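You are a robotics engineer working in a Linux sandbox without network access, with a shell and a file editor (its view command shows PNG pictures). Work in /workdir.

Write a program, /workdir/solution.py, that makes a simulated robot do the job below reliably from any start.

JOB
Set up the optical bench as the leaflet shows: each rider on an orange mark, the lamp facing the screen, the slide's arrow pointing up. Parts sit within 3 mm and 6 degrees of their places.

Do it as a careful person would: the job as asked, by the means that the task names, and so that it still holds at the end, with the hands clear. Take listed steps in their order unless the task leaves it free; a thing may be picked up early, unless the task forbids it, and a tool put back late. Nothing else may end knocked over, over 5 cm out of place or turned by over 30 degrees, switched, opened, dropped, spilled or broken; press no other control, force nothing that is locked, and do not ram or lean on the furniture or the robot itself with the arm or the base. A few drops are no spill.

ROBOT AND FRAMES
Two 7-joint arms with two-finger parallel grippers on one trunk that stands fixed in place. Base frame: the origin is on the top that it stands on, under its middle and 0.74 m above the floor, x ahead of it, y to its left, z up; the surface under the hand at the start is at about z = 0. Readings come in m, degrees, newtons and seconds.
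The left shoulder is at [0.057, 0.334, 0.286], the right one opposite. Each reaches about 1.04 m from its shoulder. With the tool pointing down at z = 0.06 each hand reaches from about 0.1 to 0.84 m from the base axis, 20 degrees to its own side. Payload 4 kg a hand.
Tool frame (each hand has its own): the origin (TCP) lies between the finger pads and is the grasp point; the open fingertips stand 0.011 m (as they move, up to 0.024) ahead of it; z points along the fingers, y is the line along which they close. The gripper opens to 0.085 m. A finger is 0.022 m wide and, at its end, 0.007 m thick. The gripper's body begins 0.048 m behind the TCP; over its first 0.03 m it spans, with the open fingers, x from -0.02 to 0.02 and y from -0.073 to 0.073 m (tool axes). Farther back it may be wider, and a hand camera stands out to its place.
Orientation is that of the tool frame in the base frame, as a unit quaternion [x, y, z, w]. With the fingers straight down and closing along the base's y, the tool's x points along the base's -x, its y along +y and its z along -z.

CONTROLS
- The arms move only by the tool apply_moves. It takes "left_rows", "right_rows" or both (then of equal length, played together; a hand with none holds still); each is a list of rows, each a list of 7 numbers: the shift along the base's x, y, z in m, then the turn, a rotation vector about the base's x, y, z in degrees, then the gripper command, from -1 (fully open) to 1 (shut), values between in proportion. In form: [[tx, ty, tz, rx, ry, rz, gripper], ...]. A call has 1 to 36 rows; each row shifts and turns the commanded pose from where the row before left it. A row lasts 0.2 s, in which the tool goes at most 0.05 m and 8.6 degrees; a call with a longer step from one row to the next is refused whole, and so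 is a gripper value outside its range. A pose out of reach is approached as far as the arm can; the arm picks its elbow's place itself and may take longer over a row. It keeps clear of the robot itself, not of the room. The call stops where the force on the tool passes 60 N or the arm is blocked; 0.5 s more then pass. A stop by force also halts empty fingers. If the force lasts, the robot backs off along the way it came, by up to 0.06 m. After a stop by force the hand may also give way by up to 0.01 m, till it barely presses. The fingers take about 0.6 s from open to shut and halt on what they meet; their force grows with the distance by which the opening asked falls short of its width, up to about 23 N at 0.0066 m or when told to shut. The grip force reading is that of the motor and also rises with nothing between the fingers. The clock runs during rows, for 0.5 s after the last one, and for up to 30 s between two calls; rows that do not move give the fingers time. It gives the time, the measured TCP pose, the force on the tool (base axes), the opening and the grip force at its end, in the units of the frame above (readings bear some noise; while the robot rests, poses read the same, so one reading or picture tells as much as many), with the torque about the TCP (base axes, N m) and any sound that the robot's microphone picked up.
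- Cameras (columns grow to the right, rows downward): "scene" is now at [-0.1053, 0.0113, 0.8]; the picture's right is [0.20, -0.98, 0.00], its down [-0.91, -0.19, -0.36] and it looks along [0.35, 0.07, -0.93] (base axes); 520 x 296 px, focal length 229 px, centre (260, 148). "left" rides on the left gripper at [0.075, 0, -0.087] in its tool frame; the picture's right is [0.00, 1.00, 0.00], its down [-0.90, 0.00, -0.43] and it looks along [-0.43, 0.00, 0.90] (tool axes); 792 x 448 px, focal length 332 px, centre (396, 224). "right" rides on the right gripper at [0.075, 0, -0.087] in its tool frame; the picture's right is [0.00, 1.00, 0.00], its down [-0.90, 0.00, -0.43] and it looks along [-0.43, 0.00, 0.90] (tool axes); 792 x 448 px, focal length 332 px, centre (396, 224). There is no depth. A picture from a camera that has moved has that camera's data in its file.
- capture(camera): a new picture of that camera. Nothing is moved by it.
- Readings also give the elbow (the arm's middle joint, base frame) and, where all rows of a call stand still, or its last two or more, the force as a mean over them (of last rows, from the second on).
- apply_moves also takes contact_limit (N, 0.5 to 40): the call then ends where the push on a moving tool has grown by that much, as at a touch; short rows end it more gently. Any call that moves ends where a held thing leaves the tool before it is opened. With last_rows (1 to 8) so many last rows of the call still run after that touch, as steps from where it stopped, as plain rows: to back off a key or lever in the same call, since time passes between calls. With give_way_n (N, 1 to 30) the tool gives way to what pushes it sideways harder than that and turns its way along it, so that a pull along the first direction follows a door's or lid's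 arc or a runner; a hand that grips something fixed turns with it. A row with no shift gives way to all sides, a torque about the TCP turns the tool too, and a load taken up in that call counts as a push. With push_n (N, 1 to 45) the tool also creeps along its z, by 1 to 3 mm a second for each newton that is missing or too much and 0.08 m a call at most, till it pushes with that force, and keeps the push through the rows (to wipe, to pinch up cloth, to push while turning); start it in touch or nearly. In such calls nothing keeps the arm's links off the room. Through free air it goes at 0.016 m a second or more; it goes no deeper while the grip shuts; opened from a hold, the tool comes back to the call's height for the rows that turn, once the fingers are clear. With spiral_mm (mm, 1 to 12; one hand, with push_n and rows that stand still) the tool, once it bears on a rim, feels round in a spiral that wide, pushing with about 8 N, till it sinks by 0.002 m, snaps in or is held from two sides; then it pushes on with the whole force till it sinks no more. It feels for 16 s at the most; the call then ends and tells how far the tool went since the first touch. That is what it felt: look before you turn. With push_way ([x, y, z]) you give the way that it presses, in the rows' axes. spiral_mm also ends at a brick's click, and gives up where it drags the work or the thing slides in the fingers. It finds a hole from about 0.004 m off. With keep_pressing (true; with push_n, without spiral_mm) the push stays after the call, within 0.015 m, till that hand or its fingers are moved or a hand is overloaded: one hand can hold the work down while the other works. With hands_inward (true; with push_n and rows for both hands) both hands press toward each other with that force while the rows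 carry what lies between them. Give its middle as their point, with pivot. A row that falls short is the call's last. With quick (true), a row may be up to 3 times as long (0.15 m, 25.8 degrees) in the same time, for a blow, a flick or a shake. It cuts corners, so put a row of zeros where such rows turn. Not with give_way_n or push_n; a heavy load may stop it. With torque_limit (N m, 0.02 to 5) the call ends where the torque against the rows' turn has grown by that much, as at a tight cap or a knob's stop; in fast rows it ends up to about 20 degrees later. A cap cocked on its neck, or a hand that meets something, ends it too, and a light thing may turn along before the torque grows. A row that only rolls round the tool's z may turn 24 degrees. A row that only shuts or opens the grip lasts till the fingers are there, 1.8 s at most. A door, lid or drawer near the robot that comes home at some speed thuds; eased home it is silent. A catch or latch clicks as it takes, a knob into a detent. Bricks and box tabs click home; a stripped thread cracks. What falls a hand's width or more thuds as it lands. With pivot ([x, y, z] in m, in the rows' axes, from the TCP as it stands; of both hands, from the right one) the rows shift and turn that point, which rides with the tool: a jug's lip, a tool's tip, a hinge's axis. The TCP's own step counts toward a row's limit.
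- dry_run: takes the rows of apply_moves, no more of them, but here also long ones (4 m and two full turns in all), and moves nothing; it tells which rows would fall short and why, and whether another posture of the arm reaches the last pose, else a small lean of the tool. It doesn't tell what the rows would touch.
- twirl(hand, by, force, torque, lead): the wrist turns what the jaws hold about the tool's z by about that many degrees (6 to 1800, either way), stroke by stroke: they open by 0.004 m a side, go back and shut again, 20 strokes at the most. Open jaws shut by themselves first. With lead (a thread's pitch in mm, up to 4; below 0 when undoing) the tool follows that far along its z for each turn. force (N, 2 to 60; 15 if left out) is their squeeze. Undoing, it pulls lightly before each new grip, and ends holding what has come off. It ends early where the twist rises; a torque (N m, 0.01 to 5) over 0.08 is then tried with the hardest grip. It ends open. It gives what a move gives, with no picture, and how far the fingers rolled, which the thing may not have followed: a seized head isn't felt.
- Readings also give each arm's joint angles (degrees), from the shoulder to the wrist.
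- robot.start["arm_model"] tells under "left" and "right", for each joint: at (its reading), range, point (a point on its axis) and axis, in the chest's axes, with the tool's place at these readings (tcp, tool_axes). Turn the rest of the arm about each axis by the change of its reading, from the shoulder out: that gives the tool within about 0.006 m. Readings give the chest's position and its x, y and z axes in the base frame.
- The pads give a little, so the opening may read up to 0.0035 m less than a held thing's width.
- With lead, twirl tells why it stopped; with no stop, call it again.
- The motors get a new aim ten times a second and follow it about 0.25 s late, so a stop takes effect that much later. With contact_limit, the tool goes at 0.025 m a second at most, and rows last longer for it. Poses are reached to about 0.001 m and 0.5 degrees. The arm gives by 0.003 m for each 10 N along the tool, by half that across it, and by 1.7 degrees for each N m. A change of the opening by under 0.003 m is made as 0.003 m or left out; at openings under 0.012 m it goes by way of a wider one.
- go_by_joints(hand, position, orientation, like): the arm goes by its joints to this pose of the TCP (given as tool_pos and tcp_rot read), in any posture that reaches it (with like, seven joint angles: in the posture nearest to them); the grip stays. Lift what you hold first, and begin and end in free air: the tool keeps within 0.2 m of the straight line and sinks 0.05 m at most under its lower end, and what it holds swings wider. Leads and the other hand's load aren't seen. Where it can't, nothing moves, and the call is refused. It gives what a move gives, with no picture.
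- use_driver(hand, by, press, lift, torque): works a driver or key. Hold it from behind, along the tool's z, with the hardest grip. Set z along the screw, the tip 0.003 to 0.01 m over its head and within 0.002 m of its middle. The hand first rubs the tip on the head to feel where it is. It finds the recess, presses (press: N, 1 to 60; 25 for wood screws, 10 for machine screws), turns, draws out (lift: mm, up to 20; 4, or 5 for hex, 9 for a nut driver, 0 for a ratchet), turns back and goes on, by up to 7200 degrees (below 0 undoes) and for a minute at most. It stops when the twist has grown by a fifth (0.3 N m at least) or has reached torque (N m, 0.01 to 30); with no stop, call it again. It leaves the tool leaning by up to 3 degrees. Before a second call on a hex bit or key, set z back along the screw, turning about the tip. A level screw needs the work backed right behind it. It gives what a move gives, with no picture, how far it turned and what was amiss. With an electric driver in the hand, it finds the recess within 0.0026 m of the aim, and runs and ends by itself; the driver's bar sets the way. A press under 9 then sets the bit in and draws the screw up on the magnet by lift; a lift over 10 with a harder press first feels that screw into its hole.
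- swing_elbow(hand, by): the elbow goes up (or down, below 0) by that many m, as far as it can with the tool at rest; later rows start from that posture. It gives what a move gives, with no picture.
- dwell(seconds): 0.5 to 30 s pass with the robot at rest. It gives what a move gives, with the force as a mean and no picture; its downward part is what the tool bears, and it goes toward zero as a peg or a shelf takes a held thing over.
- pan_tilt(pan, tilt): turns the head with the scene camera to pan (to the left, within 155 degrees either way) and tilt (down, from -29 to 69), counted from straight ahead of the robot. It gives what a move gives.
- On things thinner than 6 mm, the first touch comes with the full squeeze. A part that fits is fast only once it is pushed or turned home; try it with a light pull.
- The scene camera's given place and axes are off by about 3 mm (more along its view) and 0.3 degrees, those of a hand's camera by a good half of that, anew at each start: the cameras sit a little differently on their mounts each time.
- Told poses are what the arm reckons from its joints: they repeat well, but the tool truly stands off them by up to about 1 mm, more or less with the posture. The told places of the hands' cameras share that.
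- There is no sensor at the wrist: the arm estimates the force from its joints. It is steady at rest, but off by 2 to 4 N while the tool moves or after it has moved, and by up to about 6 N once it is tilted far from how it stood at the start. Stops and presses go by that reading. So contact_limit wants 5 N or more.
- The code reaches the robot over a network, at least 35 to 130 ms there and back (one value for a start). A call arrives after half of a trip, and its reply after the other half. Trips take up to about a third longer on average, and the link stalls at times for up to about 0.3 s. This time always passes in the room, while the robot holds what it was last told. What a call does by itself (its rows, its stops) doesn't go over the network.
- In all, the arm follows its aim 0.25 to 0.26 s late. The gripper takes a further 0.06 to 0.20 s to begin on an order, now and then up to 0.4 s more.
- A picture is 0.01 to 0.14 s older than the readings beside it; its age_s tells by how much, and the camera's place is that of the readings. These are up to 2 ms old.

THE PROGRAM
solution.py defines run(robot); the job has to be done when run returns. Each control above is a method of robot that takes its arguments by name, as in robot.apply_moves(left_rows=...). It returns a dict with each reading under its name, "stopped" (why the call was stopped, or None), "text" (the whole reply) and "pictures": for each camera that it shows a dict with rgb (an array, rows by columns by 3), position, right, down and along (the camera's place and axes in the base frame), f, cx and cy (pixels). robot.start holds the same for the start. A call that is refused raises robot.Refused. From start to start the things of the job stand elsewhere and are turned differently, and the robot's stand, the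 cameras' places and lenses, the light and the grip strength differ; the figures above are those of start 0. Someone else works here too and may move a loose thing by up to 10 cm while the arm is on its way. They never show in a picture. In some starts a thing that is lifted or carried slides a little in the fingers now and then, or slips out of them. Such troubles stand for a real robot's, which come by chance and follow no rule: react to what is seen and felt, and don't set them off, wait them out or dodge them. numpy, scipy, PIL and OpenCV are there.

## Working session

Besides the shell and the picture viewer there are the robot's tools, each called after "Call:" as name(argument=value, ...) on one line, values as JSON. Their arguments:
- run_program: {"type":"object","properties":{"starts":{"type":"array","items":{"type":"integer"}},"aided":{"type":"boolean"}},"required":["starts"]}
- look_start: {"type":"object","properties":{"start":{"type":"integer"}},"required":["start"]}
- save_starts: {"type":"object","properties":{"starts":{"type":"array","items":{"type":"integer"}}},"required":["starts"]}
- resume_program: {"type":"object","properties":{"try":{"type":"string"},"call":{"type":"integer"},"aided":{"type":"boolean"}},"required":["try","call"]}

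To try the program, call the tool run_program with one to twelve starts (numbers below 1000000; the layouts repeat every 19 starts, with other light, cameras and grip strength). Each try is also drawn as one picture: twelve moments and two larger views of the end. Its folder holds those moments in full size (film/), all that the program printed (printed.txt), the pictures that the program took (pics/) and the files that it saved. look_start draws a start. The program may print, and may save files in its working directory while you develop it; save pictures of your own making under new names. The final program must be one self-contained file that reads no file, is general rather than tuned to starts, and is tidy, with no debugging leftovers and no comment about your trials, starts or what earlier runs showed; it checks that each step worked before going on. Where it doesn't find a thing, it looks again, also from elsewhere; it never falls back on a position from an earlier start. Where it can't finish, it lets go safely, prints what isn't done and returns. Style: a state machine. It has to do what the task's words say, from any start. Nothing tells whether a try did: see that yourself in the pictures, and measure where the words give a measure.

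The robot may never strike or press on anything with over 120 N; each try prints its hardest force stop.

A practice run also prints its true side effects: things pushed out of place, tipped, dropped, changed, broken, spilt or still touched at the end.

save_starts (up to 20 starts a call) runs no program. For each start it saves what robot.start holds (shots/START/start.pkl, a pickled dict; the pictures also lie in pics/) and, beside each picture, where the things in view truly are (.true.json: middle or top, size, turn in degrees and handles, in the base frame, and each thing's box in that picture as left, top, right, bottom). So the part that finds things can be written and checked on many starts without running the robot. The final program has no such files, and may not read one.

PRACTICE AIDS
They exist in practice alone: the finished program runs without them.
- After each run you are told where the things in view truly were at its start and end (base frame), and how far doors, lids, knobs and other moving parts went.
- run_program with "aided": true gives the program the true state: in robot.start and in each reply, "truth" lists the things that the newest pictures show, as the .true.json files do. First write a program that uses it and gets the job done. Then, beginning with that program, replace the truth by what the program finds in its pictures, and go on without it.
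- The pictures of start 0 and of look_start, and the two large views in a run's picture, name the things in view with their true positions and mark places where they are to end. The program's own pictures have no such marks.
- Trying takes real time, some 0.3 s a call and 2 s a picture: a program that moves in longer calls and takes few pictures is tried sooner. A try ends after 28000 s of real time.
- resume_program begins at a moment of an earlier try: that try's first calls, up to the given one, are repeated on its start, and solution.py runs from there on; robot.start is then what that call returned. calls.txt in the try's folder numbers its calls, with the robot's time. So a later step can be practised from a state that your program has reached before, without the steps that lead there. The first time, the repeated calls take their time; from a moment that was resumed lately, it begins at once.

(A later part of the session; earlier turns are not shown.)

```bash
cd /workdir && cat src/a_geometry.py src/b_models.py
```

```text
"""Sets up an optical bench: riders onto the rail's marks, optics into the riders, plates into the optics.

Every part is a union of convex solids. The same models serve to find the parts in the pictures,
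to choose grasps that keep clear of everything, and to line a held part up with its seat.
"""
import itertools
from dataclasses import dataclass, field
from enum import Enum, IntEnum, auto
from functools import lru_cache

import cv2
import numpy as np
from scipy.spatial import ConvexHull
from scipy.spatial.transform import Rotation

MM = 0.001
DEG = np.pi / 180
X, Y, Z = np.eye(3)


# ---------------------------------------------------------------- poses (4 x 4 matrices)

def pose(position=(0, 0, 0), axes=None):
    matrix = np.eye(4)
    matrix[:3, 3] = position
    if axes is not None:
        matrix[:3, :3] = axes
    return matrix


def spin(vector):
    return cv2.Rodrigues(np.asarray(vector, float))[0]


def turn(axis, degrees):
    return pose(axes=spin(np.asarray(axis) * degrees * DEG))


def spin_of(matrix):
    return Rotation.from_matrix(matrix[:3, :3]).as_rotvec()


def inverse(matrix):
    return pose(-matrix[:3, :3].T @ matrix[:3, 3], matrix[:3, :3].T)


def carry(matrix, points):
    return np.asarray(points) @ matrix[:3, :3].T + matrix[:3, 3]


def shifted(matrix, step):
    return pose(step) @ matrix


def unit(vectors):
    vectors = np.asarray(vectors, float)
    return vectors / (np.linalg.norm(vectors, axis=-1, keepdims=True) + 1e-12)


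def length(vectors):
    return np.linalg.norm(vectors, axis=-1)


def angle_between(first, second):
    """The turn from one pose to the other, in degrees."""
    cosine = (np.sum(first[:3, :3] * second[:3, :3]) - 1) / 2
    return np.arccos(np.clip(cosine, -1, 1)) / DEG


def heading(matrix):
    return np.arctan2(matrix[1, 0], matrix[0, 0]) / DEG


def upright(position, degrees):
    return pose(position) @ turn(Z, degrees)


# ---------------------------------------------------------------- shapes

class Paint(IntEnum):
    NONE = 0
    RED = 1
    GREEN = 2
    BLUE = 3
    YELLOW = 4
    ORANGE = 5
    WOOD = 6
    BLACK = 7
    WHITE = 8
    METAL = 9
    ROBOT = 10


class Solid:
    """The convex hull of some corners, given in mm."""

    def __init__(self, corners, paint):
        self.corners = np.asarray(corners, float) * MM
        self.paint = paint
        hull = ConvexHull(self.corners)
        self.volume = hull.volume
        same = np.abs(hull.equations[:, None] - hull.equations).max(2) < 1e-6
        self.planes = hull.equations[np.unique(same.argmax(1))]

    def edges(self):
        on = np.abs(self.corners @ self.planes[:, :3].T + self.planes[:, 3]) < 1e-7
        for i, j in zip(*np.nonzero(np.triu(on.astype(int) @ on.T >= 2, 1))):
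            yield self.corners[i], self.corners[j]


def box(xs, ys, zs, paint):
    return Solid(list(itertools.product(xs, ys, zs)), paint)


def prism(outline, axis, span, paint):
    return Solid([np.insert(np.asarray(p, float), axis, s) for p in outline for s in span], paint)


def circle(radius, height, sides=24):
    angles = (np.arange(sides) + 0.5) * 2 * np.pi / sides
    radius = radius * (1 + (np.pi / sides) ** 2 / 4)
    return np.c_[radius * np.cos(angles), height + radius * np.sin(angles)]


def both(low, high):
    return (low, high), (-high, -low)


class Shape:
    """A rigid union of solids, with points along its edges and boxes that enclose it."""

    def __init__(self, solids, spacing=2.5 * MM):
        self.solids = solids
        self.spacing = spacing
        self.planes = np.vstack([s.planes for s in solids])
        self.owner = np.repeat(np.arange(len(solids)), [len(s.planes) for s in solids])
        self.paints = np.array([s.paint for s in solids])
        self.corners = np.vstack([s.corners for s in solids])
        self.low, self.high = self.corners.min(0), self.corners.max(0)
        self.middle = (self.low + self.high) / 2
        self.radius = length(self.corners - self.middle).max()
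        self.centres = np.array([s.corners.mean(0) for s in solids])
        self.radii = np.array([length(s.corners - c).max() for s, c in zip(solids, self.centres)])
        self._edges = None

    def edge_points(self):
        if self._edges is None:
            points, ways = [], []
            for start, end in (edge for solid in self.solids for edge in solid.edges()):
                count = int(length(end - start) / self.spacing + 0.4)
                points += [start + (end - start) * (k + 0.5) / count for k in range(count)]
                ways += [unit(end - start)] * count
            first = np.unique(np.round(points, 5), axis=0, return_index=True)[1]
            self._edges = np.array(points)[first], np.array(ways)[first]
        return self._edges

    def cast(self, origin, rays):
        """Distance, paint and surface normal where each unit ray first meets the shape."""
        depth, paint, normal = np.full(len(rays), np.inf), np.zeros(len(rays), int), np.zeros((len(rays), 3))
        toward = self.centres - origin
        near = np.sum(toward ** 2, 1) - np.maximum(rays @ toward.T, 0) ** 2 < self.radii ** 2
        for k in np.nonzero(near.any(0))[0]:
            rows, planes = np.nonzero(near[:, k])[0], self.solids[k].planes
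            slope = rays[rows] @ planes[:, :3].T + 1e-12
            reach = -(planes[:, :3] @ origin + planes[:, 3]) / slope
            entries = np.where(slope < 0, reach, -np.inf)
            enter, leave = entries.max(1), np.where(slope > 0, reach, np.inf).min(1)
            hit = (enter < leave) & (enter > 0) & (enter < depth[rows])
            rows = rows[hit]
            depth[rows], paint[rows], normal[rows] = enter[hit], self.paints[k], planes[entries[hit].argmax(1), :3]
        return depth, paint, normal


# ---------------------------------------------------------------- the kit (mm)
# Optics: the origin is under the collar, z up the stem, x along the light.

def stem():
    tip = [(x * half, y * half, z) for half, z in ((3.5, -24), (5, -21.5), (5, 0)) for x in (-1, 1) for y in (-1, 1)]
    return [Solid(tip, Paint.METAL), box((-9, 9), (-9, 9), (0, 14), Paint.BLACK)]


def lamp_shape():
    return Shape(stem() + [
        box((-8, 8), (-6, 6), (14, 26), Paint.BLACK),
        Solid([(x, *p) for x, radius in ((-24, 18), (-22, 20), (18, 20)) for p in circle(radius, 45)], Paint.RED),
        prism(circle(16, 45), 0, (18, 30), Paint.BLACK),
        prism(circle(5, 45, 12), 0, (-26, -24), Paint.BLACK)])


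def frame_shape():
    solids = stem() + [box((-8, 8), (-30, 30), (14, 20), Paint.BLUE)]
    for side in (-1, 1):
        solids.append(box((-8, 8), (25.8 * side, 30 * side), (20, 54), Paint.BLUE))
        for face in (-1, 1):
            cheek = [(8 * face, 20), (2 * face, 20), (2 * face, 50), (4 * face, 54), (8 * face, 54)]
            solids.append(prism(cheek, 1, (20 * side, 25.8 * side), Paint.BLUE))
    return Shape(solids)


def lens_shape():
    outer, inner = circle(28, 45), circle(22, 45)
    ring = [prism([outer[k - 1], outer[k], inner[k], inner[k - 1]], 0, (-6, 6), Paint.GREEN) for k in range(24)]
    return Shape(stem() + [box((-5, 5), (-6, 6), (14, 17.5), Paint.BLACK)] + ring)


def clip_shape():
    solids = stem() + [box((-8, 8), (-45, 45), (8, 14), Paint.YELLOW)]
    for side in (-1, 1):
        solids.append(box((-8, 8), (40.8 * side, 45 * side), (14, 32), Paint.YELLOW))
        wall = [(8 * side, 14), (2 * side, 14), (2 * side, 28), (4 * side, 32), (8 * side, 32)]
        solids.append(prism(wall, 1, (-40.8, 40.8), Paint.YELLOW))
    return Shape(solids)


def slide_shape():
    """The origin is in the middle of the lower edge, x across the plate, z the way the arrow points."""
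    return Shape([box((-1.5, 1.5), (-25, 25), (0, 50), Paint.BLACK),
                  box((-1.6, 1.6), (-3.6, 3.6), (8, 26), Paint.WHITE),
                  prism([(-12, 26), (12, 26), (0, 42)], 0, (-1.6, 1.6), Paint.WHITE)])


def screen_shape():
    return Shape([box((-1.5, 1.5), (-40, 40), (0, 70), Paint.WHITE)])


def rider_shape():
    """The origin is between the feet, x along the rail."""
    solids = [box((-20, 20), (-22, 22), (14, 22), Paint.BLACK)]
    for side in (-1, 1):
        solids += [box((-20, 20), (15.9 * side, 22 * side), (0, 14), Paint.BLACK),
                   box((-11, 11), (5.4 * side, 11 * side), (22, 50), Paint.BLACK),
                   box((5.4 * side, 11 * side), (-5.4, 5.4), (22, 50), Paint.BLACK),
                   box((-1, 1), (22 * side, 22.2 * side), (0, 22), Paint.WHITE)]
    return Shape(solids)


def rail_shape(marks=()):
    """The origin is under the middle, x from the red end to the black one."""
    ridge = [(y * half, z) for half, z in ((15.5, 24), (15.5, 39), (12.5, 42)) for y in (-1, 1)]
    solids = [box((-210, 210), (-35, 35), (6, 24), Paint.METAL), prism(ridge, 0, (-204, 204), Paint.METAL),
              box((-210, -204), (-16, 16), (24, 42), Paint.RED), box((204, 210), (-16, 16), (24, 42), Paint.BLACK)]
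    for x in np.asarray(marks) / MM:
        solids.append(box((x - 1.5, x + 1.5), (-12, 12), (42, 42.2), Paint.ORANGE))
        solids += [prism([(x - 9, 35 * side), (x + 9, 35 * side), (x, 21 * side)], 2, (24, 24.2), Paint.ORANGE)
                   for side in (-1, 1)]
    return Shape(solids, 4 * MM)


def board_shape():
    return Shape([box((-100, 100), (-130, 130), (0, 22), Paint.WOOD)], 6 * MM)


# ---------------------------------------------------------------- the hand (mm, tool frame)

def finger_advance(width):
    """How far the fingertips stand ahead of the TCP at this opening."""
    return 0.011 + 0.96 * (np.sqrt(0.05715 ** 2 - (width / 2 - 0.0049) ** 2) - 0.04305)


def finger_solids(opening_mm):
    half, tip = opening_mm / 2, finger_advance(opening_mm * MM) / MM
    pad = [(x * across, tip - z) for across, z in ((11, 37.5), (11, 4.5), (9.7, 1.3), (6.5, 0)) for x in (-1, 1)]
    back = [(6.5, 40), (13.4, 40), (13.4, 11), (11, 6), (6.5, 6)]
    return [solid for side in (-1, 1) for solid in (
        prism(pad, 1, (side * half, side * (half + 6.5)), Paint.ROBOT),
        prism([(side * (half + y), tip - z) for y, z in back], 0, (-7.2, 7.2), Paint.ROBOT))]


@lru_cache(maxsize=256)
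def hand_shape(opening_mm):
    half, tip = opening_mm / 2, finger_advance(opening_mm * MM) / MM
    swing = 0.59 - np.arctan2(half - 4.9, tip + 32.55)
    crank = (30.6 + 32 * np.cos(swing), -83 + 32 * np.sin(swing))
    knuckle, hinge = (half + 7.8, tip - 43), (half + 25.8, tip - 50)
    links = [([knuckle, hinge], 8), ([knuckle, (12.7, -76)], 19.5), ([hinge, crank], 14), ([crank, (30.6, -83)], 6)]
    solids = [prism([(side * (p[0] + y), p[1] + z) for p in ends for y, z in circle(6.3, 0, 8)], 0, (-depth, depth),
                    Paint.ROBOT) for ends, depth in links for side in (-1, 1)]
    palm = [(y * across, z) for across, z in ((18, -48), (42, -80), (38, -110)) for y in (-1, 1)]
    return Shape(finger_solids(opening_mm) + solids + [prism(palm, 0, (-18, 18), Paint.ROBOT)])
```

```bash
cd /workdir && cat src/c_vision.py && cat dv.py build.py solution.py
```

```text
# ---------------------------------------------------------------- pictures

@dataclass(eq=False)
class Body:
    """A shape with a pose: in the base frame, or in the tool frame of the hand that holds it."""
    name: str
    shape: Shape
    pose: np.ndarray
    hand: str = None


class View:
    """One picture, with the camera's pose and the state of both hands at that moment."""

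    def __init__(self, picture, camera, hand, tools, widths, balance):
        self.camera, self.hand, self.tools = camera, hand, dict(tools)
        self.focal, self.centre = picture["f"], np.array([picture["cx"], picture["cy"]]) - 0.5
        self.size = np.array(picture["rgb"].shape[1::-1])
        self.hands = [Body("hand", hand_shape(round(w / MM, 1)), np.eye(4), h) for h, w in widths.items()]
        self.colour = picture["rgb"].astype(np.float32) * np.float32(balance)
        self.tone = cv2.GaussianBlur(np.sqrt(self.colour + 4) * 16, (0, 0), 0.6)
        self._likeness = {}

    def likeness(self, paint):
        if paint not in self._likeness:
            self._likeness[paint] = paint_likeness(self.colour, paint)
        return self._likeness[paint]

    def placed(self, body):
        return body.pose if body.hand is None else self.tools[body.hand] @ body.pose

    def project(self, points):
        local = carry(inverse(self.camera), points)
        depth = local[..., 2]
        return local[..., :2] / np.maximum(depth, 1e-3)[..., None] * self.focal + self.centre, depth

    def rays(self, pixels):
        flat = (np.asarray(pixels, float) - self.centre) / self.focal
        return unit(np.c_[flat, np.ones(len(flat))]) @ self.camera[:3, :3].T

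    def on_level(self, pixels, height):
        rays, eye = self.rays(pixels), self.camera[:3, 3]
        return eye + rays * ((height - eye[2]) / np.minimum(rays[:, 2], -1e-3))[:, None]

    def inside(self, pixels, border=0):
        return np.all((pixels >= border) & (pixels <= self.size - 1 - border), -1)

    def cast(self, bodies, pixels):
        """Per pixel: distance, paint, normal and index of the nearest of the bodies (-1 for none)."""
        rays, count = self.rays(pixels), len(pixels)
        depth, paint, normal, which = np.full(count, np.inf), np.zeros(count, int), np.zeros((count, 3)), np.full(count, -1)
        for k, body in enumerate(bodies):
            placed = self.placed(body)
            found = body.shape.cast(carry(inverse(placed), self.camera[:3, 3]), rays @ placed[:3, :3])
            nearer = found[0] < depth
            depth[nearer], paint[nearer], which[nearer] = found[0][nearer], found[1][nearer], k
            normal[nearer] = found[2][nearer] @ placed[:3, :3].T
        return depth, paint, normal, which


def sample(image, pixels):
    grid = np.asarray(pixels, np.float32).reshape(len(pixels), -1, 2)
    values = cv2.remap(image, grid, None, cv2.INTER_LINEAR, borderMode=cv2.BORDER_REPLICATE)
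    return values.reshape(np.shape(pixels)[:-1] + image.shape[2:])


def ramp(values, start, end):
    return np.clip((values - start) / (end - start), 0, 1)


def paint_likeness(colour, paint):
    """How much each pixel looks like the paint, from 0 to 1. The colours are balanced on the table top."""
    red, green, blue = cv2.split(cv2.GaussianBlur(colour, (0, 0), 0.7) + 6)
    warm, cold, bright = np.log(red / green), np.log(blue / green), np.maximum(np.maximum(red, green), blue)
    if paint == Paint.RED:
        return ramp(warm, 0.35, 0.75) * ramp(cold, -0.55, -0.3)
    if paint == Paint.GREEN:
        return ramp(-warm, 0.15, 0.45) * ramp(-cold, 0.03, 0.18)
    if paint == Paint.BLUE:
        return ramp(cold - warm, 0.35, 0.75) * ramp(cold, 0.12, 0.3)
    if paint == Paint.YELLOW:
        return ramp(-cold - warm, 0.3, 0.65) * ramp(warm, 0.6, 0.45) * ramp(warm, 0.0, 0.1)
    if paint == Paint.ORANGE:
        return ramp(warm, 0.3, 0.6) * ramp(-cold, 0.3, 0.6)
    if paint == Paint.WOOD:
        return ramp(warm - cold, 0.25, 0.5) * ramp(warm, 0.75, 0.6) * ramp(-cold - warm, 0.65, 0.4)
    grey = ramp(np.hypot(warm, cold), 0.6, 0.35)
    if paint == Paint.BLACK:
        return ramp(bright, 105, 55) * grey
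    return ramp(np.minimum(np.minimum(red, green), blue), 120, 190) * grey


# ---------------------------------------------------------------- fitting models to edges

@dataclass(eq=False)
class Freedom:
    """How far a pose may move in a fit: a frame, and the spread along and about its axes."""
    frame: np.ndarray
    spread: np.ndarray
    step: np.ndarray = field(default_factory=lambda: np.zeros(6))

    def motion(self):
        return self.frame @ pose(self.step[:3], spin(self.step[3:])) @ inverse(self.frame)

    def slopes(self, points, pulls, parent=np.eye(4)):
        frame = parent @ self.frame
        axes, pivot = frame[:3, :3], frame[:3, 3] + frame[:3, :3] @ self.step[:3]
        return np.c_[pulls @ axes, np.cross(points - pivot, pulls) @ axes]


def freedom(frame, shifts_mm, turns_deg):
    return Freedom(frame, np.r_[np.ones(3) * shifts_mm * MM, np.ones(3) * turns_deg * DEG])


def free_about_middle(body, shifts_mm, turns_deg):
    return freedom(body.pose @ pose(body.shape.middle), np.array(shifts_mm), np.array(turns_deg))


class Trace:
    """The edges of one body that one view shows, and where the picture has them."""

    def __init__(self, view, body, others, fine):
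        self.view, self.body = view, body
        self.points, self.ways = body.shape.edge_points()
        world, pixels, normals = self.project()
        keep = view.inside(pixels, 5) & (view.project(world)[1] > 0.04)
        bodies = [body] + [b for b in list(others) + view.hands if b is not body]
        keep[keep] = view.cast(bodies, pixels[keep])[0] > length(world[keep] - view.camera[:3, 3]) - 0.4 * MM
        offsets = np.array([-3, -0.6, 0.6, 3])
        probes = pixels[keep, None] + normals[keep, None] * offsets[:, None]
        depth, paint, facing, which = (a.reshape((-1, 4) + a.shape[1:]) for a in view.cast(bodies, probes.reshape(-1, 2)))
        distance = length(world[keep] - view.camera[:3, 3])[:, None]
        covered = ((which > 0) & (depth < distance + 3 * MM) & (paint == Paint.ROBOT)).any(1)
        if body.name != "hand":
            paint = np.where(paint == Paint.ROBOT, Paint.BLACK, paint)
        outline = paint[:, 1] != paint[:, 2]
        crease = (np.sum(facing[:, 1] * facing[:, 2], 1) < 0.8) & (paint == paint[:, :1]).all(1)
        crease &= (np.sum(facing[:, :2].prod(1), 1) > 0.9) & (np.sum(facing[:, 2:].prod(1), 1) > 0.9)
        use = (outline | crease & fine) & (which[:, 1:3] == 0).any(1) & ~covered
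        self.points, self.ways = self.points[keep][use], self.ways[keep][use]
        self.sides, self.outline = paint[use, 1:3], outline[use]
        self.own = which[use, 1:3] == 0

    def project(self):
        placed = self.view.placed(self.body)
        world = carry(placed, self.points)
        pixels = self.view.project(world)[0]
        along = unit(self.view.project(world + self.ways @ placed[:3, :3].T * MM)[0] - pixels)
        return world, pixels, along[:, ::-1] * (-1, 1)

    def search(self, reach):
        """Looks across each edge, up to so many pixels to either side, for the step that its paints predict."""
        _, pixels, self.normals = self.project()
        offsets = np.arange(-reach - 2, reach + 2.1, 0.5)
        line = pixels[:, None] + self.normals[:, None] * offsets[:, None]
        along = self.normals[:, None, ::-1] * (1, -1)
        tone = sum(sample(self.view.tone, line + along * k) for k in (-1.2, 0, 1.2)) / 3
        step = length(tone[:, 5:-3] - tone[:, 3:-5])
        gate, gated = np.zeros_like(step), np.zeros(len(step), bool)
        for side, sign in ((0, 1), (1, -1)):
            for paint in set(self.sides[self.outline & self.own[:, side], side]) - {Paint.METAL, Paint.ROBOT}:
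                rows = self.outline & self.own[:, side] & (self.sides[:, side] == paint)
                like = sample(self.view.likeness(paint), line[rows])
                gate[rows] = np.maximum(gate[rows], sign * (like[:, :-8] - like[:, 8:]))
                gated |= rows
        gate = np.where(gated[:, None], ramp(gate, -0.02, 0.5), 0.6)
        peak = np.zeros_like(step, bool)
        peak[:, 1:-1] = (step[:, 1:-1] >= step[:, :-2]) & (step[:, 1:-1] > step[:, 2:])
        merit = peak * gate * step / (step + 12) * ramp(step, 2, 5)
        best = np.clip((merit * np.exp(-0.5 * (offsets[4:-4] / reach) ** 2)).argmax(1), 1, step.shape[1] - 2)
        rows = np.arange(len(best))
        before, at, after = (step[rows, best + k] for k in (-1, 0, 1))
        between = np.clip((before - after) / np.minimum(before - 2 * at + after, -1e-6) / 2, -1, 1)
        self.found = pixels + self.normals * (offsets[4:-4][best] + between * 0.5)[:, None]
        self.weight = merit[rows, best]

    def misses(self):
        """Distances to the found edges in pixels, the points, and how the distances change as these move."""
        world = carry(self.view.placed(self.body), self.points)
        pixels, depth = self.view.project(world)
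        pulls = np.c_[self.normals * self.view.focal, -np.sum(self.normals * (pixels - self.view.centre), 1)]
        return np.sum(self.normals * (pixels - self.found), 1), world, pulls / depth[:, None] @ self.view.camera[:3, :3].T

    def agreeing(self):
        return (np.abs(self.misses()[0]) < 1.2) & (self.weight > 0.15)


@dataclass
class Fit:
    traces: list
    doubts: dict

    def support(self, body, view=None):
        """The share of the body's painted outline that was found where the model has it, and its length."""
        hits = [t.agreeing()[t.outline & ((t.sides != Paint.METAL) & t.own).any(1)] for t in self.traces
                if t.body is body and view in (None, t.view)]
        hits = np.concatenate(hits) if hits else np.zeros(0)
        return hits.sum() / (len(hits) + 2), len(hits)


def fit(free, views, others=(), drifting=None, reaches=(9, 6, 4, 3, 2, 2)):
    """Moves the bodies in free (body: Freedom) and the cameras in drifting (view: Freedom) onto the edges seen."""
    drifting = drifting or {}
    unknowns = list({id(f): f for f in [*free.values(), *drifting.values()]}.values())
    columns = {id(f): slice(6 * k, 6 * k + 6) for k, f in enumerate(unknowns)}
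    prior = np.concatenate([f.spread for f in unknowns]) ** -2
    poses, cameras = {b: b.pose for b in free}, {v: v.camera for v in drifting}
    scene = list(free) + [b for b in others if b not in free]
    traces, information = [], np.diag(prior)
    for k, reach in enumerate(reaches):
        if k % 2 == 0 or reach > 5:
            traces = [Trace(view, body, scene, reach <= 3) for view in views for body in free]
            traces = [t for t in traces if len(t.points) > 3]
        for trace in traces:
            trace.search(reach)
        for scale in (reach, reach * 0.6, reach * 0.4):
            information = np.diag(prior)
            gradient = prior * np.concatenate([f.step for f in unknowns])
            for trace in traces:
                miss, world, pulls = trace.misses()
                body, view = trace.body, trace.view
                slopes = np.zeros((len(miss), len(prior)))
                parent = np.eye(4) if body.hand is None else view.tools[body.hand]
                slopes[:, columns[id(free[body])]] = free[body].slopes(world, pulls, parent)
                if view in drifting:
                    slopes[:, columns[id(drifting[view])]] = -drifting[view].slopes(world, pulls)
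                weight = trace.weight / (1 + (miss / scale) ** 2) ** 2 / max(1, scale)
                information = information + slopes.T @ (slopes * weight[:, None])
                gradient = gradient + slopes.T @ (miss * weight)
            change = np.linalg.solve(information, -gradient)
            for f in unknowns:
                f.step = f.step + change[columns[id(f)]]
            for body in free:
                body.pose = free[body].motion() @ poses[body]
            for view in drifting:
                view.camera = drifting[view].motion() @ cameras[view]
    covariance = np.linalg.inv(information)
    return Fit(traces, {b: covariance[columns[id(f)], columns[id(f)]] for b, f in free.items()})
import pickle,json,numpy as np,cv2
from sol import *
from PIL import Image
np.set_printoptions(precision=2,suppress=True,linewidth=170)
def toolpose(r,h): return pose(r[h+'_tool_pos'],Rotation.from_quat(r[h+'_tcp_rot']).as_matrix())
def campose(p): return pose(p['position'],Rotation.from_matrix(np.array([p['right'],p['down'],p['along']]).T).as_matrix())
def mkview(p,r,hand=None,bal=None):
    tools={h:toolpose(r,h) for h in('left','right')}
    if hand is None: hand=min(tools,key=lambda h:length(tools[h][:3,3]-p['position']))
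    v=View(p,campose(p),hand,tools,{h:r[h+'_width'] for h in tools},np.ones(3) if bal is None else bal); v.rgb=p['rgb']; return v
_a=np.radians(25.46)
MOUNT=pose((0.075,0,-0.087),np.array([[0,1,0],[-np.cos(_a),0,-np.sin(_a)],[-np.sin(_a),0,np.cos(_a)]]).T)
DOWN=turn(Y,180)
def load(f,bal=None,other=None,w=0.085,wo=0.085):
    d=pickle.load(open(f+'.pkl','rb')); p=d['pic']; C=campose(p)
    tools={'own':C@inverse(MOUNT),'other':pose((0,0,9)) if other is None else other}
    v=View(p,C,'own',tools,{'own':w,'other':wo},np.ones(3) if bal is None else bal); v.rgb=p['rgb']; v.truth=d['truth']; return v
def overlay(view,traces,size=400,box=None,pad=12,dots=True):
    ts=[t for t in traces if t.view is view]
    px=np.vstack([t.project()[1] for t in ts]) if ts else np.array([[0,0],view.size])
    if box is None:
        c=(px.min(0)+px.max(0))/2; h=(px.max(0)-px.min(0)).max()/2+pad; box=(c[0]-h,c[1]-h,2*h)
    s=size/box[2]
    M=np.array([[s,0,-box[0]*s],[0,s,-box[1]*s]])
    img=np.clip(255*(np.clip(view.colour,0,255)/255.)**0.65,0,255).astype(np.uint8)
    im=cv2.warpAffine(img,M,(size,size),flags=cv2.INTER_CUBIC)
    if dots:
      for t in ts:
        ok=t.agreeing()
        for p,o in zip(t.project()[1],ok):
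            q=(M@np.r_[p,1])*16
            cv2.circle(im,(int(q[0]),int(q[1])),18,(0,255,255) if o else (255,0,255),-1,cv2.LINE_AA,4)
    return im[::-1,::-1]
def sheet(ims,cols,out='pics/a.png'):
    h=max(i.shape[0] for i in ims);w=max(i.shape[1] for i in ims)
    W=np.zeros((h*((len(ims)+cols-1)//cols),w*cols,3),np.uint8)
    for k,i in enumerate(ims): W[(k//cols)*h:(k//cols)*h+i.shape[0],(k%cols)*w:(k%cols)*w+i.shape[1]]=i
    Image.fromarray(W).save(out)
def show(T): return 'p=%s r=%s'%(np.round(T[:3,3]/MM,1),np.round(Rotation.from_matrix(T[:3,:3]).as_euler('xyz',degrees=True),1))
def edge_report(res,body,minn=6):
    """least squares shift of each model plane (mm), with the poses held"""
    sh=body.shape; A=[];b=[];w=[]
    for t in res.traces:
        if t.body is not body: continue
        miss,world,pulls=t.misses(); pl=t.view.placed(body); g=pulls@pl[:3,:3]
        for m,p,gg,wt in zip(miss,t.points,g,t.weight):
            if wt<0.1: continue
            row=np.zeros(len(sh.planes))
            for k,s in enumerate(sh.solids):
                d=s.planes[:,:3]@p+s.planes[:,3]
                on=np.nonzero(abs(d)<1e-6)[0]
                if len(on)==2 and d.max()<1e-6:
                    N=s.planes[on,:3]; row[np.nonzero(sh.owner==k)[0][on]]=gg@np.linalg.pinv(N)*MM; break
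            A.append(row);b.append(-m);w.append(wt/(1+m*m/2))
    A=np.array(A);b=np.array(b);w=np.array(w)
    x=np.linalg.solve(A.T@(A*w[:,None])+np.eye(A.shape[1])*0.5,A.T@(b*w))
    n=(abs(A)>0.5).sum(0)
    for k,s in enumerate(sh.solids):
        o=[]
        for i in np.nonzero(sh.owner==k)[0]:
            pl=sh.planes[i]
            if abs(pl[:3]).max()>0.9999 and n[i]>=minn:
                a=abs(pl[:3]).argmax(); sg=np.sign(pl[a]); o.append((a,'%s %.1f>%.1f'%('xyz'[a],-pl[3]*sg/MM,(-pl[3]/MM+x[i])*sg)))
        ii=[i for i in np.nonzero(sh.owner==k)[0] if abs(sh.planes[i][:3]).max()<0.9999 and n[i]>=2]
        if o and (len(sh.solids)<20 or s.paint!=Paint.GREEN or k%6==0): print('  ',s.paint.name,'; '.join(t for _,t in sorted(o)),'| oblique %.2f'%np.mean(x[ii]) if ii else '')
def rect(view,T,ax,level,ur,vr,s=8,gam=0.6):
    """ortho picture of the plane `ax`=level of the frame T (mm), with ticks"""
    a,b=[i for i in range(3) if i!=ax]
    U,V=np.meshgrid(np.arange(ur[0],ur[1],1/s),np.arange(vr[1],vr[0],-1/s))
    P=np.zeros(U.shape+(3,));P[...,a]=U;P[...,b]=V;P[...,ax]=level
    px=view.project(carry(T,P*MM))[0].astype(np.float32)
    im=cv2.remap(np.clip(255*(np.clip(view.colour,0,255)/255.)**gam,0,255).astype(np.uint8),px,None,cv2.INTER_CUBIC)
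    for u in range(int(ur[0]),int(ur[1])+1):
        x=int(round((u-ur[0])*s))
        if u%5==0:
            for v in range(int(vr[0]),int(vr[1])+1):
                if v%5==0: cv2.circle(im,(x,int(round((vr[1]-v)*s))),1,(0,255,255) if u%10 or v%10 else (255,0,255),-1)
        if u%10==0: cv2.putText(im,str(u),(x-8,12),0,0.4,(255,255,0))
    for v in range(int(vr[0]),int(vr[1])+1):
        if v%10==0: cv2.putText(im,str(v),(0,int((vr[1]-v)*s)+4),0,0.4,(255,255,0))
    return im
import glob,sys
src=''.join(open(f).read() for f in sorted(glob.glob('/workdir/src/*.py')))
open('/workdir/sol.py','w').write(src)
if len(sys.argv)>1:
    extra=''.join('\n\n'+open(f).read() for f in sys.argv[1:] if f!='final')
    open('/workdir/solution.py','w').write(src+extra)
import sys; sys.path.insert(0,'/workdir')
from lib0 import *
def run(robot):
    x=X(robot); out=[]
    def shot(h):
        r=robot.capture(camera=h); out.append((h,r['pictures'][h],{k:v for k,v in x.last.items() if k not in('pictures',)},r.get('truth')))
    def cam(h,p,pitch,yaw=0):
        R=Rz(yaw)@Ry(-(pitch-25.5))@DOWN
        x.go(h,np.array(p)-R@CAM_P,R); shot(h)
    if x.last['left_tool_pos'][1]<0.2: x.go('left',[0.42,0.3,0.33])
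    cam('right',[0.40,-0.22,0.42],22)
    cam('left',[0.40,0.22,0.42],22)
    cam('right',[0.25,-0.12,0.42],10)
    cam('right',[0.27,-0.40,0.42],12)
    cam('left',[0.25,0.12,0.42],10)
    cam('left',[0.27,0.40,0.42],12)
    shot('scene')
    if robot.start['head pan, tilt'][0] in (11.7,18.0):
        if x.goj('left',*lookpose([0,0,0.3],0.45,-135,80)): shot('left')
        if x.goj('left',*lookpose([0.4,-0.8,0.4],1.0,-90,85)): shot('left')
    pickle.dump(out,open('survey.pkl','wb'))
```

```bash
cd /workdir && cat lib0.py t5.py t2.py; ls runs; ls runs/006_start0
```

```text
import numpy as np, json, pickle
from scipy.spatial.transform import Rotation as Rot
from PIL import Image
CAM_P=np.array([0.075,0,-0.087])
a=np.radians(25.5)
CAM_R=np.array([[0,1,0],[-np.cos(a),0,-np.sin(a)],[-np.sin(a),0,np.cos(a)]]).T
DOWN=np.diag([-1.,1,-1])
def Rz(d): return Rot.from_euler('z',d,degrees=True).as_matrix()
def Ry(d): return Rot.from_euler('y',d,degrees=True).as_matrix()
def Rx(d): return Rot.from_euler('x',d,degrees=True).as_matrix()
class X:
    def __init__(s,robot):
        s.r=robot; s.last=robot.start; s.g={'left':-1,'right':-1}; s.n=0
    def pose(s,h):
        return np.array(s.last[h+'_tool_pos']),Rot.from_quat(s.last[h+'_tcp_rot']).as_matrix()
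    def go(s,h,p,R=None,g=None,step=0.045,**kw):
        p0,R0=s.pose(h)
        if R is None: R=R0
        if g is not None: s.g[h]=g
        d=np.array(p)-p0; w=np.degrees(Rot.from_matrix(R@R0.T).as_rotvec())
        n=int(max(1,np.ceil(np.linalg.norm(d)/step),np.ceil(np.linalg.norm(w)/8)))
        rows=[[*map(float,d/n),*map(float,w/n),s.g[h]]]*n
        while rows:
            s.last=s.r.apply_moves(**{h+'_rows':rows[:36]},**kw); rows=rows[36:]
            if s.last['stopped']: print('STOP',s.last['stopped']); break
        p1,R1=s.pose(h)
        print(h,'go',np.round(p,4),'err mm',np.round((p1-p)*1e3,1),'deg',np.round(np.degrees(Rot.from_matrix(R1@R.T).as_rotvec()),1),'F',s.last[h+'_force'],'w',s.last[h+'_width'],'pics',list(s.last.get('pictures',{})))
        return s.last
    def grip(s,h,g,n=3):
        s.g[h]=g
        s.last=s.r.apply_moves(**{h+'_rows':[[0,0,0,0,0,0,g]]*n})
        print(h,'grip',g,s.last[h+'_width'],s.last[h+'_gripper_force'],s.last[h+'_force'])
    def snap(s,h,name):
        r=s.r.capture(camera=h); pic=r['pictures'][h]
        Image.fromarray(pic['rgb']).save(name+'.png')
        pickle.dump(dict(pic=pic,truth=r.get('truth'),read={k:v for k,v in r.items() if k not in('pictures','truth')}),open(name+'.pkl','wb'))
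        return r
    def look(s,h,target,dist,yaw,pitch,name):
        """camera looks at target; pitch = the camera's lean from straight down"""
        R=Rz(yaw)@Ry(-(pitch-25.5))@DOWN
        al=(R@CAM_R)[:,2]
        p=np.array(target)-al*dist-R@CAM_P
        s.go(h,p,R)
        return s.snap(h,name)

L1,L2,L3=0.4208,0.3143,0.3095
SH={'left':np.array([0.06,0.33,0.286]),'right':np.array([0.06,-0.33,0.286])}
SG={'left':np.array([-1,1,1,1,1,1,1.]),'right':np.array([1,1,-1,1,-1,1,-1.])}
LO=np.array([-175,-126,-175,2,-175,-117,-175.]);HI=np.array([175,126,175,145,175,117,175.])
def wrap(a): return (a+180)%360-180
def zyz(M):
    a=np.degrees(np.arctan2(M[:,1,2],M[:,0,2]));b=np.degrees(np.arccos(np.clip(M[:,2,2],-1,1)));c=np.degrees(np.arctan2(M[:,2,1],-M[:,2,0]))
    return [np.c_[a,b,c],np.c_[wrap(a+180),-b,wrap(c+180)]]
def ik(h,p,R,psi=np.arange(-90,91,5)):
    W=np.array(p)-L3*R[:,2];d=W-SH[h];D=np.linalg.norm(d)
    c=(D*D-L1*L1-L2*L2)/(2*L1*L2)
    if abs(c)>=1: return np.zeros((0,7)),np.zeros((0,3))
    q4=np.degrees(np.arccos(c));n=d/D
    up=np.array([0,0,1.])-n*n[2];up/=np.linalg.norm(up);sd=np.cross(n,up)
    al=(D*D+L1*L1-L2*L2)/(2*D);r=np.sqrt(L1*L1-al*al);ps=np.radians(psi)[:,None]
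    E=n*al+r*(np.cos(ps)*up+np.sin(ps)*sd)
    u=E/L1;f=(d-E)/L2;y=np.cross(u,f);y/=np.linalg.norm(y,axis=1)[:,None]
    R3=np.stack([np.cross(y,u),y,u],2);R4=R3@Ry(q4)
    Rw=R4.transpose(0,2,1)@R@np.diag([-1,-1,1.])
    Q=np.vstack([np.c_[a,np.full(len(a),q4),b] for a in zyz(R3) for b in zyz(Rw)])*SG[h]
    return Q,np.tile(E+SH[h],(4,1))
def goj(s,h,p,R):
    Q,E=ik(h,p,R);q0=np.array(s.last[h+'_joint angles'])
    ok=(np.minimum(Q-LO,HI-Q).min(1)>4)
    if not ok.any(): print('no ik',h,p); return False
    Q,E=Q[ok],E[ok]
    c=np.linalg.norm(Q-q0,axis=1)-600*E[:,2]+3*np.maximum(0,25-np.minimum(Q-LO,HI-Q)).sum(1)
    q=Q[c.argmin()]
    t0=s.last['clock']
    try: s.last=s.r.go_by_joints(hand=h,position=[float(v) for v in p],orientation=[float(v) for v in Rot.from_matrix(R).as_quat()],like=[float(v) for v in q])
    except s.r.Refused as e: print('refused',e); return False
    p1,R1=s.pose(h)
    print(h,'goj',np.round(p,3),'err',np.round((p1-p)*1e3,1),np.round(np.degrees(Rot.from_matrix(R1@R.T).as_rotvec()),1),'q',np.round(q),'dq',np.round(s.last[h+'_joint angles']-q),'t %.1f'%(s.last['clock']-t0),s.last['stopped'])
    return True
X.goj=goj
def lookpose(target,dist,yaw,pitch):
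    R=Rz(yaw)@Ry(-(pitch-25.5))@DOWN
    return np.array(target)-(R@CAM_R)[:,2]*dist-R@CAM_P,R
def gcmd(w): return float(np.clip(1-2*w/0.085,-1,1))
from t2 import *
ims=[];res=[]
def calib(vs,h,w):
    b=Body('hand',Shape(finger_solids(w),1.5*MM),np.eye(4),h)
    M=inverse(vs[0].tools[h])@vs[0].camera
    links=Body('links',Shape(hand_shape(w).solids[4:]),np.eye(4),h)
    keep=[v.hands for v in vs]
    for v in vs: v.hands=[links]
    f=freedom(M,np.array([2,2,3]),0.2)
    r=fit({b:f},vs,reaches=(12,9,6,4,3,3,2,2))
    for v,k in zip(vs,keep): v.hands=k
    return b,f,r,inverse(b.pose)@M
if __name__=='__main__':
  for s in range(19):
    d=pickle.load(open(f'shots/{s}/start.pkl','rb'))
    for h in('left','right'):
        v=mkview(d['pictures'][h],d,h)
        b,f,r,M=calib([v],h,85.2)
        M0=inverse(v.tools[h])@v.camera
        res.append(np.r_[-f.step[:3]/MM,-f.step[3:]/DEG,M0[:3,3]/MM,r.support(b)[0]])
        if s in(0,6,16): ims.append(overlay(v,r.traces,400,box=(480,260,170)))
  res=np.array(res);print(res[[0,1,12,13,32,33]]);print(res.mean(0),res.std(0),res.min(0),res.max(0),sep='\n')
  edge_report(r,b,3)
  for d,fs,t0,name,sh in((A,['rb0','rb1','rb2','rb3','rb4'],upright((0.275,0.416,0.022),-90),'rider',rider_shape()),(A,['ob3','ob4','ob5','ob2','ob0'],upright((0.259,-0.33,0.028),-90),'frame',frame_shape()),(B,['rail6','rail7','rail8','rail9'],upright((0.416,0.446,0.022),-87),'rider',rider_shape())):
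    vs=[load(d+f) for f in fs]
    b,f,r,M=calib(vs,'own',85.2); print(-f.step[:3]/MM,-f.step[3:]/DEG,r.support(b))
    if d==A and name=='frame': edge_report(r,b,3)
    for v in vs: v.camera=v.tools['own']@M
    b=Body(name,sh,t0); drift={v:freedom(pose(t0[:3,3]),1,0.1) for v in vs}
    r=fit({b:free_about_middle(b,5,3)},vs,drifting=drift,reaches=(12,9,6,4,3,3,3))
    print(name,show(b.pose),show(t0),r.support(b),[f.step[:3]/MM for f in drift.values()])
  sheet(ims,3)
from dv import *
A='runs/004_start6/';B='runs/005_start16/'
def stat(name,shape,T0,fs,sh=5,ro=3,rep=True,dr=1.5):
    vs=[load(f) for f in fs]; b=Body(name,shape,T0)
    drift={v:freedom(pose(T0[:3,3]),dr,0.2) for v in vs}
    r=fit({b:free_about_middle(b,sh,ro)},vs,drifting=drift,reaches=(12,9,6,4,3,3,3))
    print(name,show(b.pose),r.support(b),[f.step[:3]/MM for f in drift.values()])
    if rep: edge_report(r,b)
    return b,vs,r
if __name__=='__main__':
  ims=[]
  b,vs,r=stat('rider',rider_shape(),upright((0.276,0.325,0.022),-90),[A+'rb0',A+'rb1',A+'rb2',A+'r_above'])
  ims.append(rect(vs[0],b.pose,2,50,(-20,20),(-20,20),10,0.45))
  b,vs,r=stat('frame',frame_shape(),upright((0.259,-0.33,0.028),-90),[A+'ob4',A+'ob5',A+'ob3'])
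  ims.append(rect(vs[0],b.pose,2,54,(-20,20),(5,45),10))
  ims.append(rect(vs[1],b.pose,1,20,(-20,20),(20,60),10))
  b,vs,r=stat('clip',clip_shape(),upright((0.258,-0.24,0.028),-90),[A+'ob3',A+'ob4',A+'ob2'])
  ims.append(rect(vs[0],b.pose,2,32,(-20,20),(10,50),10))
  b,vs,r=stat('slide',slide_shape(),upright((0.365,0.428,0.022),0),[A+'rb2',A+'rb3',A+'rb4'])
  ims.append(rect(vs[2],b.pose,0,-1.5,(-28,28),(-3,53),7))
  ims.append(rect(vs[0],b.pose,1,15,(-20,20),(-10,30),10))
  b,vs,r=stat('screen',screen_shape(),upright((0.365,0.325,0.022),0),[A+'rb2',A+'rb3',A+'rb4'])
  v=load(A+'lamp0'); 
  T=pose((0.36,0,0.34))@DOWN@pose((0,0,0.060))@turn(Y,180)@turn(Z,180)
  b=Body('lamp',lamp_shape(),T); r=fit({b:free_about_middle(b,5,1)},[v])
  ims.append(rect(v,b.pose,1,0,(-32,34),(8,70),6))
  b,vs,r=stat('lens',lens_shape(),pose((0.393,-0.496,0.008))@turn(Z,-157)@turn(Y,-93)@pose((0,0,-0.0245)),[A+'ob0',A+'ob1'],10,20,False) 
  ims.append(rect(vs[0],b.pose,0,6,(-33,33),(10,76),6))
  sheet(ims,4)
002_start1
003_start0
004_start6
005_start16
006_start0
006_start1
006_start10
006_start11
006_start2
006_start3
006_start4
006_start5
006_start6
006_start7
006_start8
006_start9
calls.txt
film
film.png
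pics
printed.txt
solution.py
survey.pkl
```

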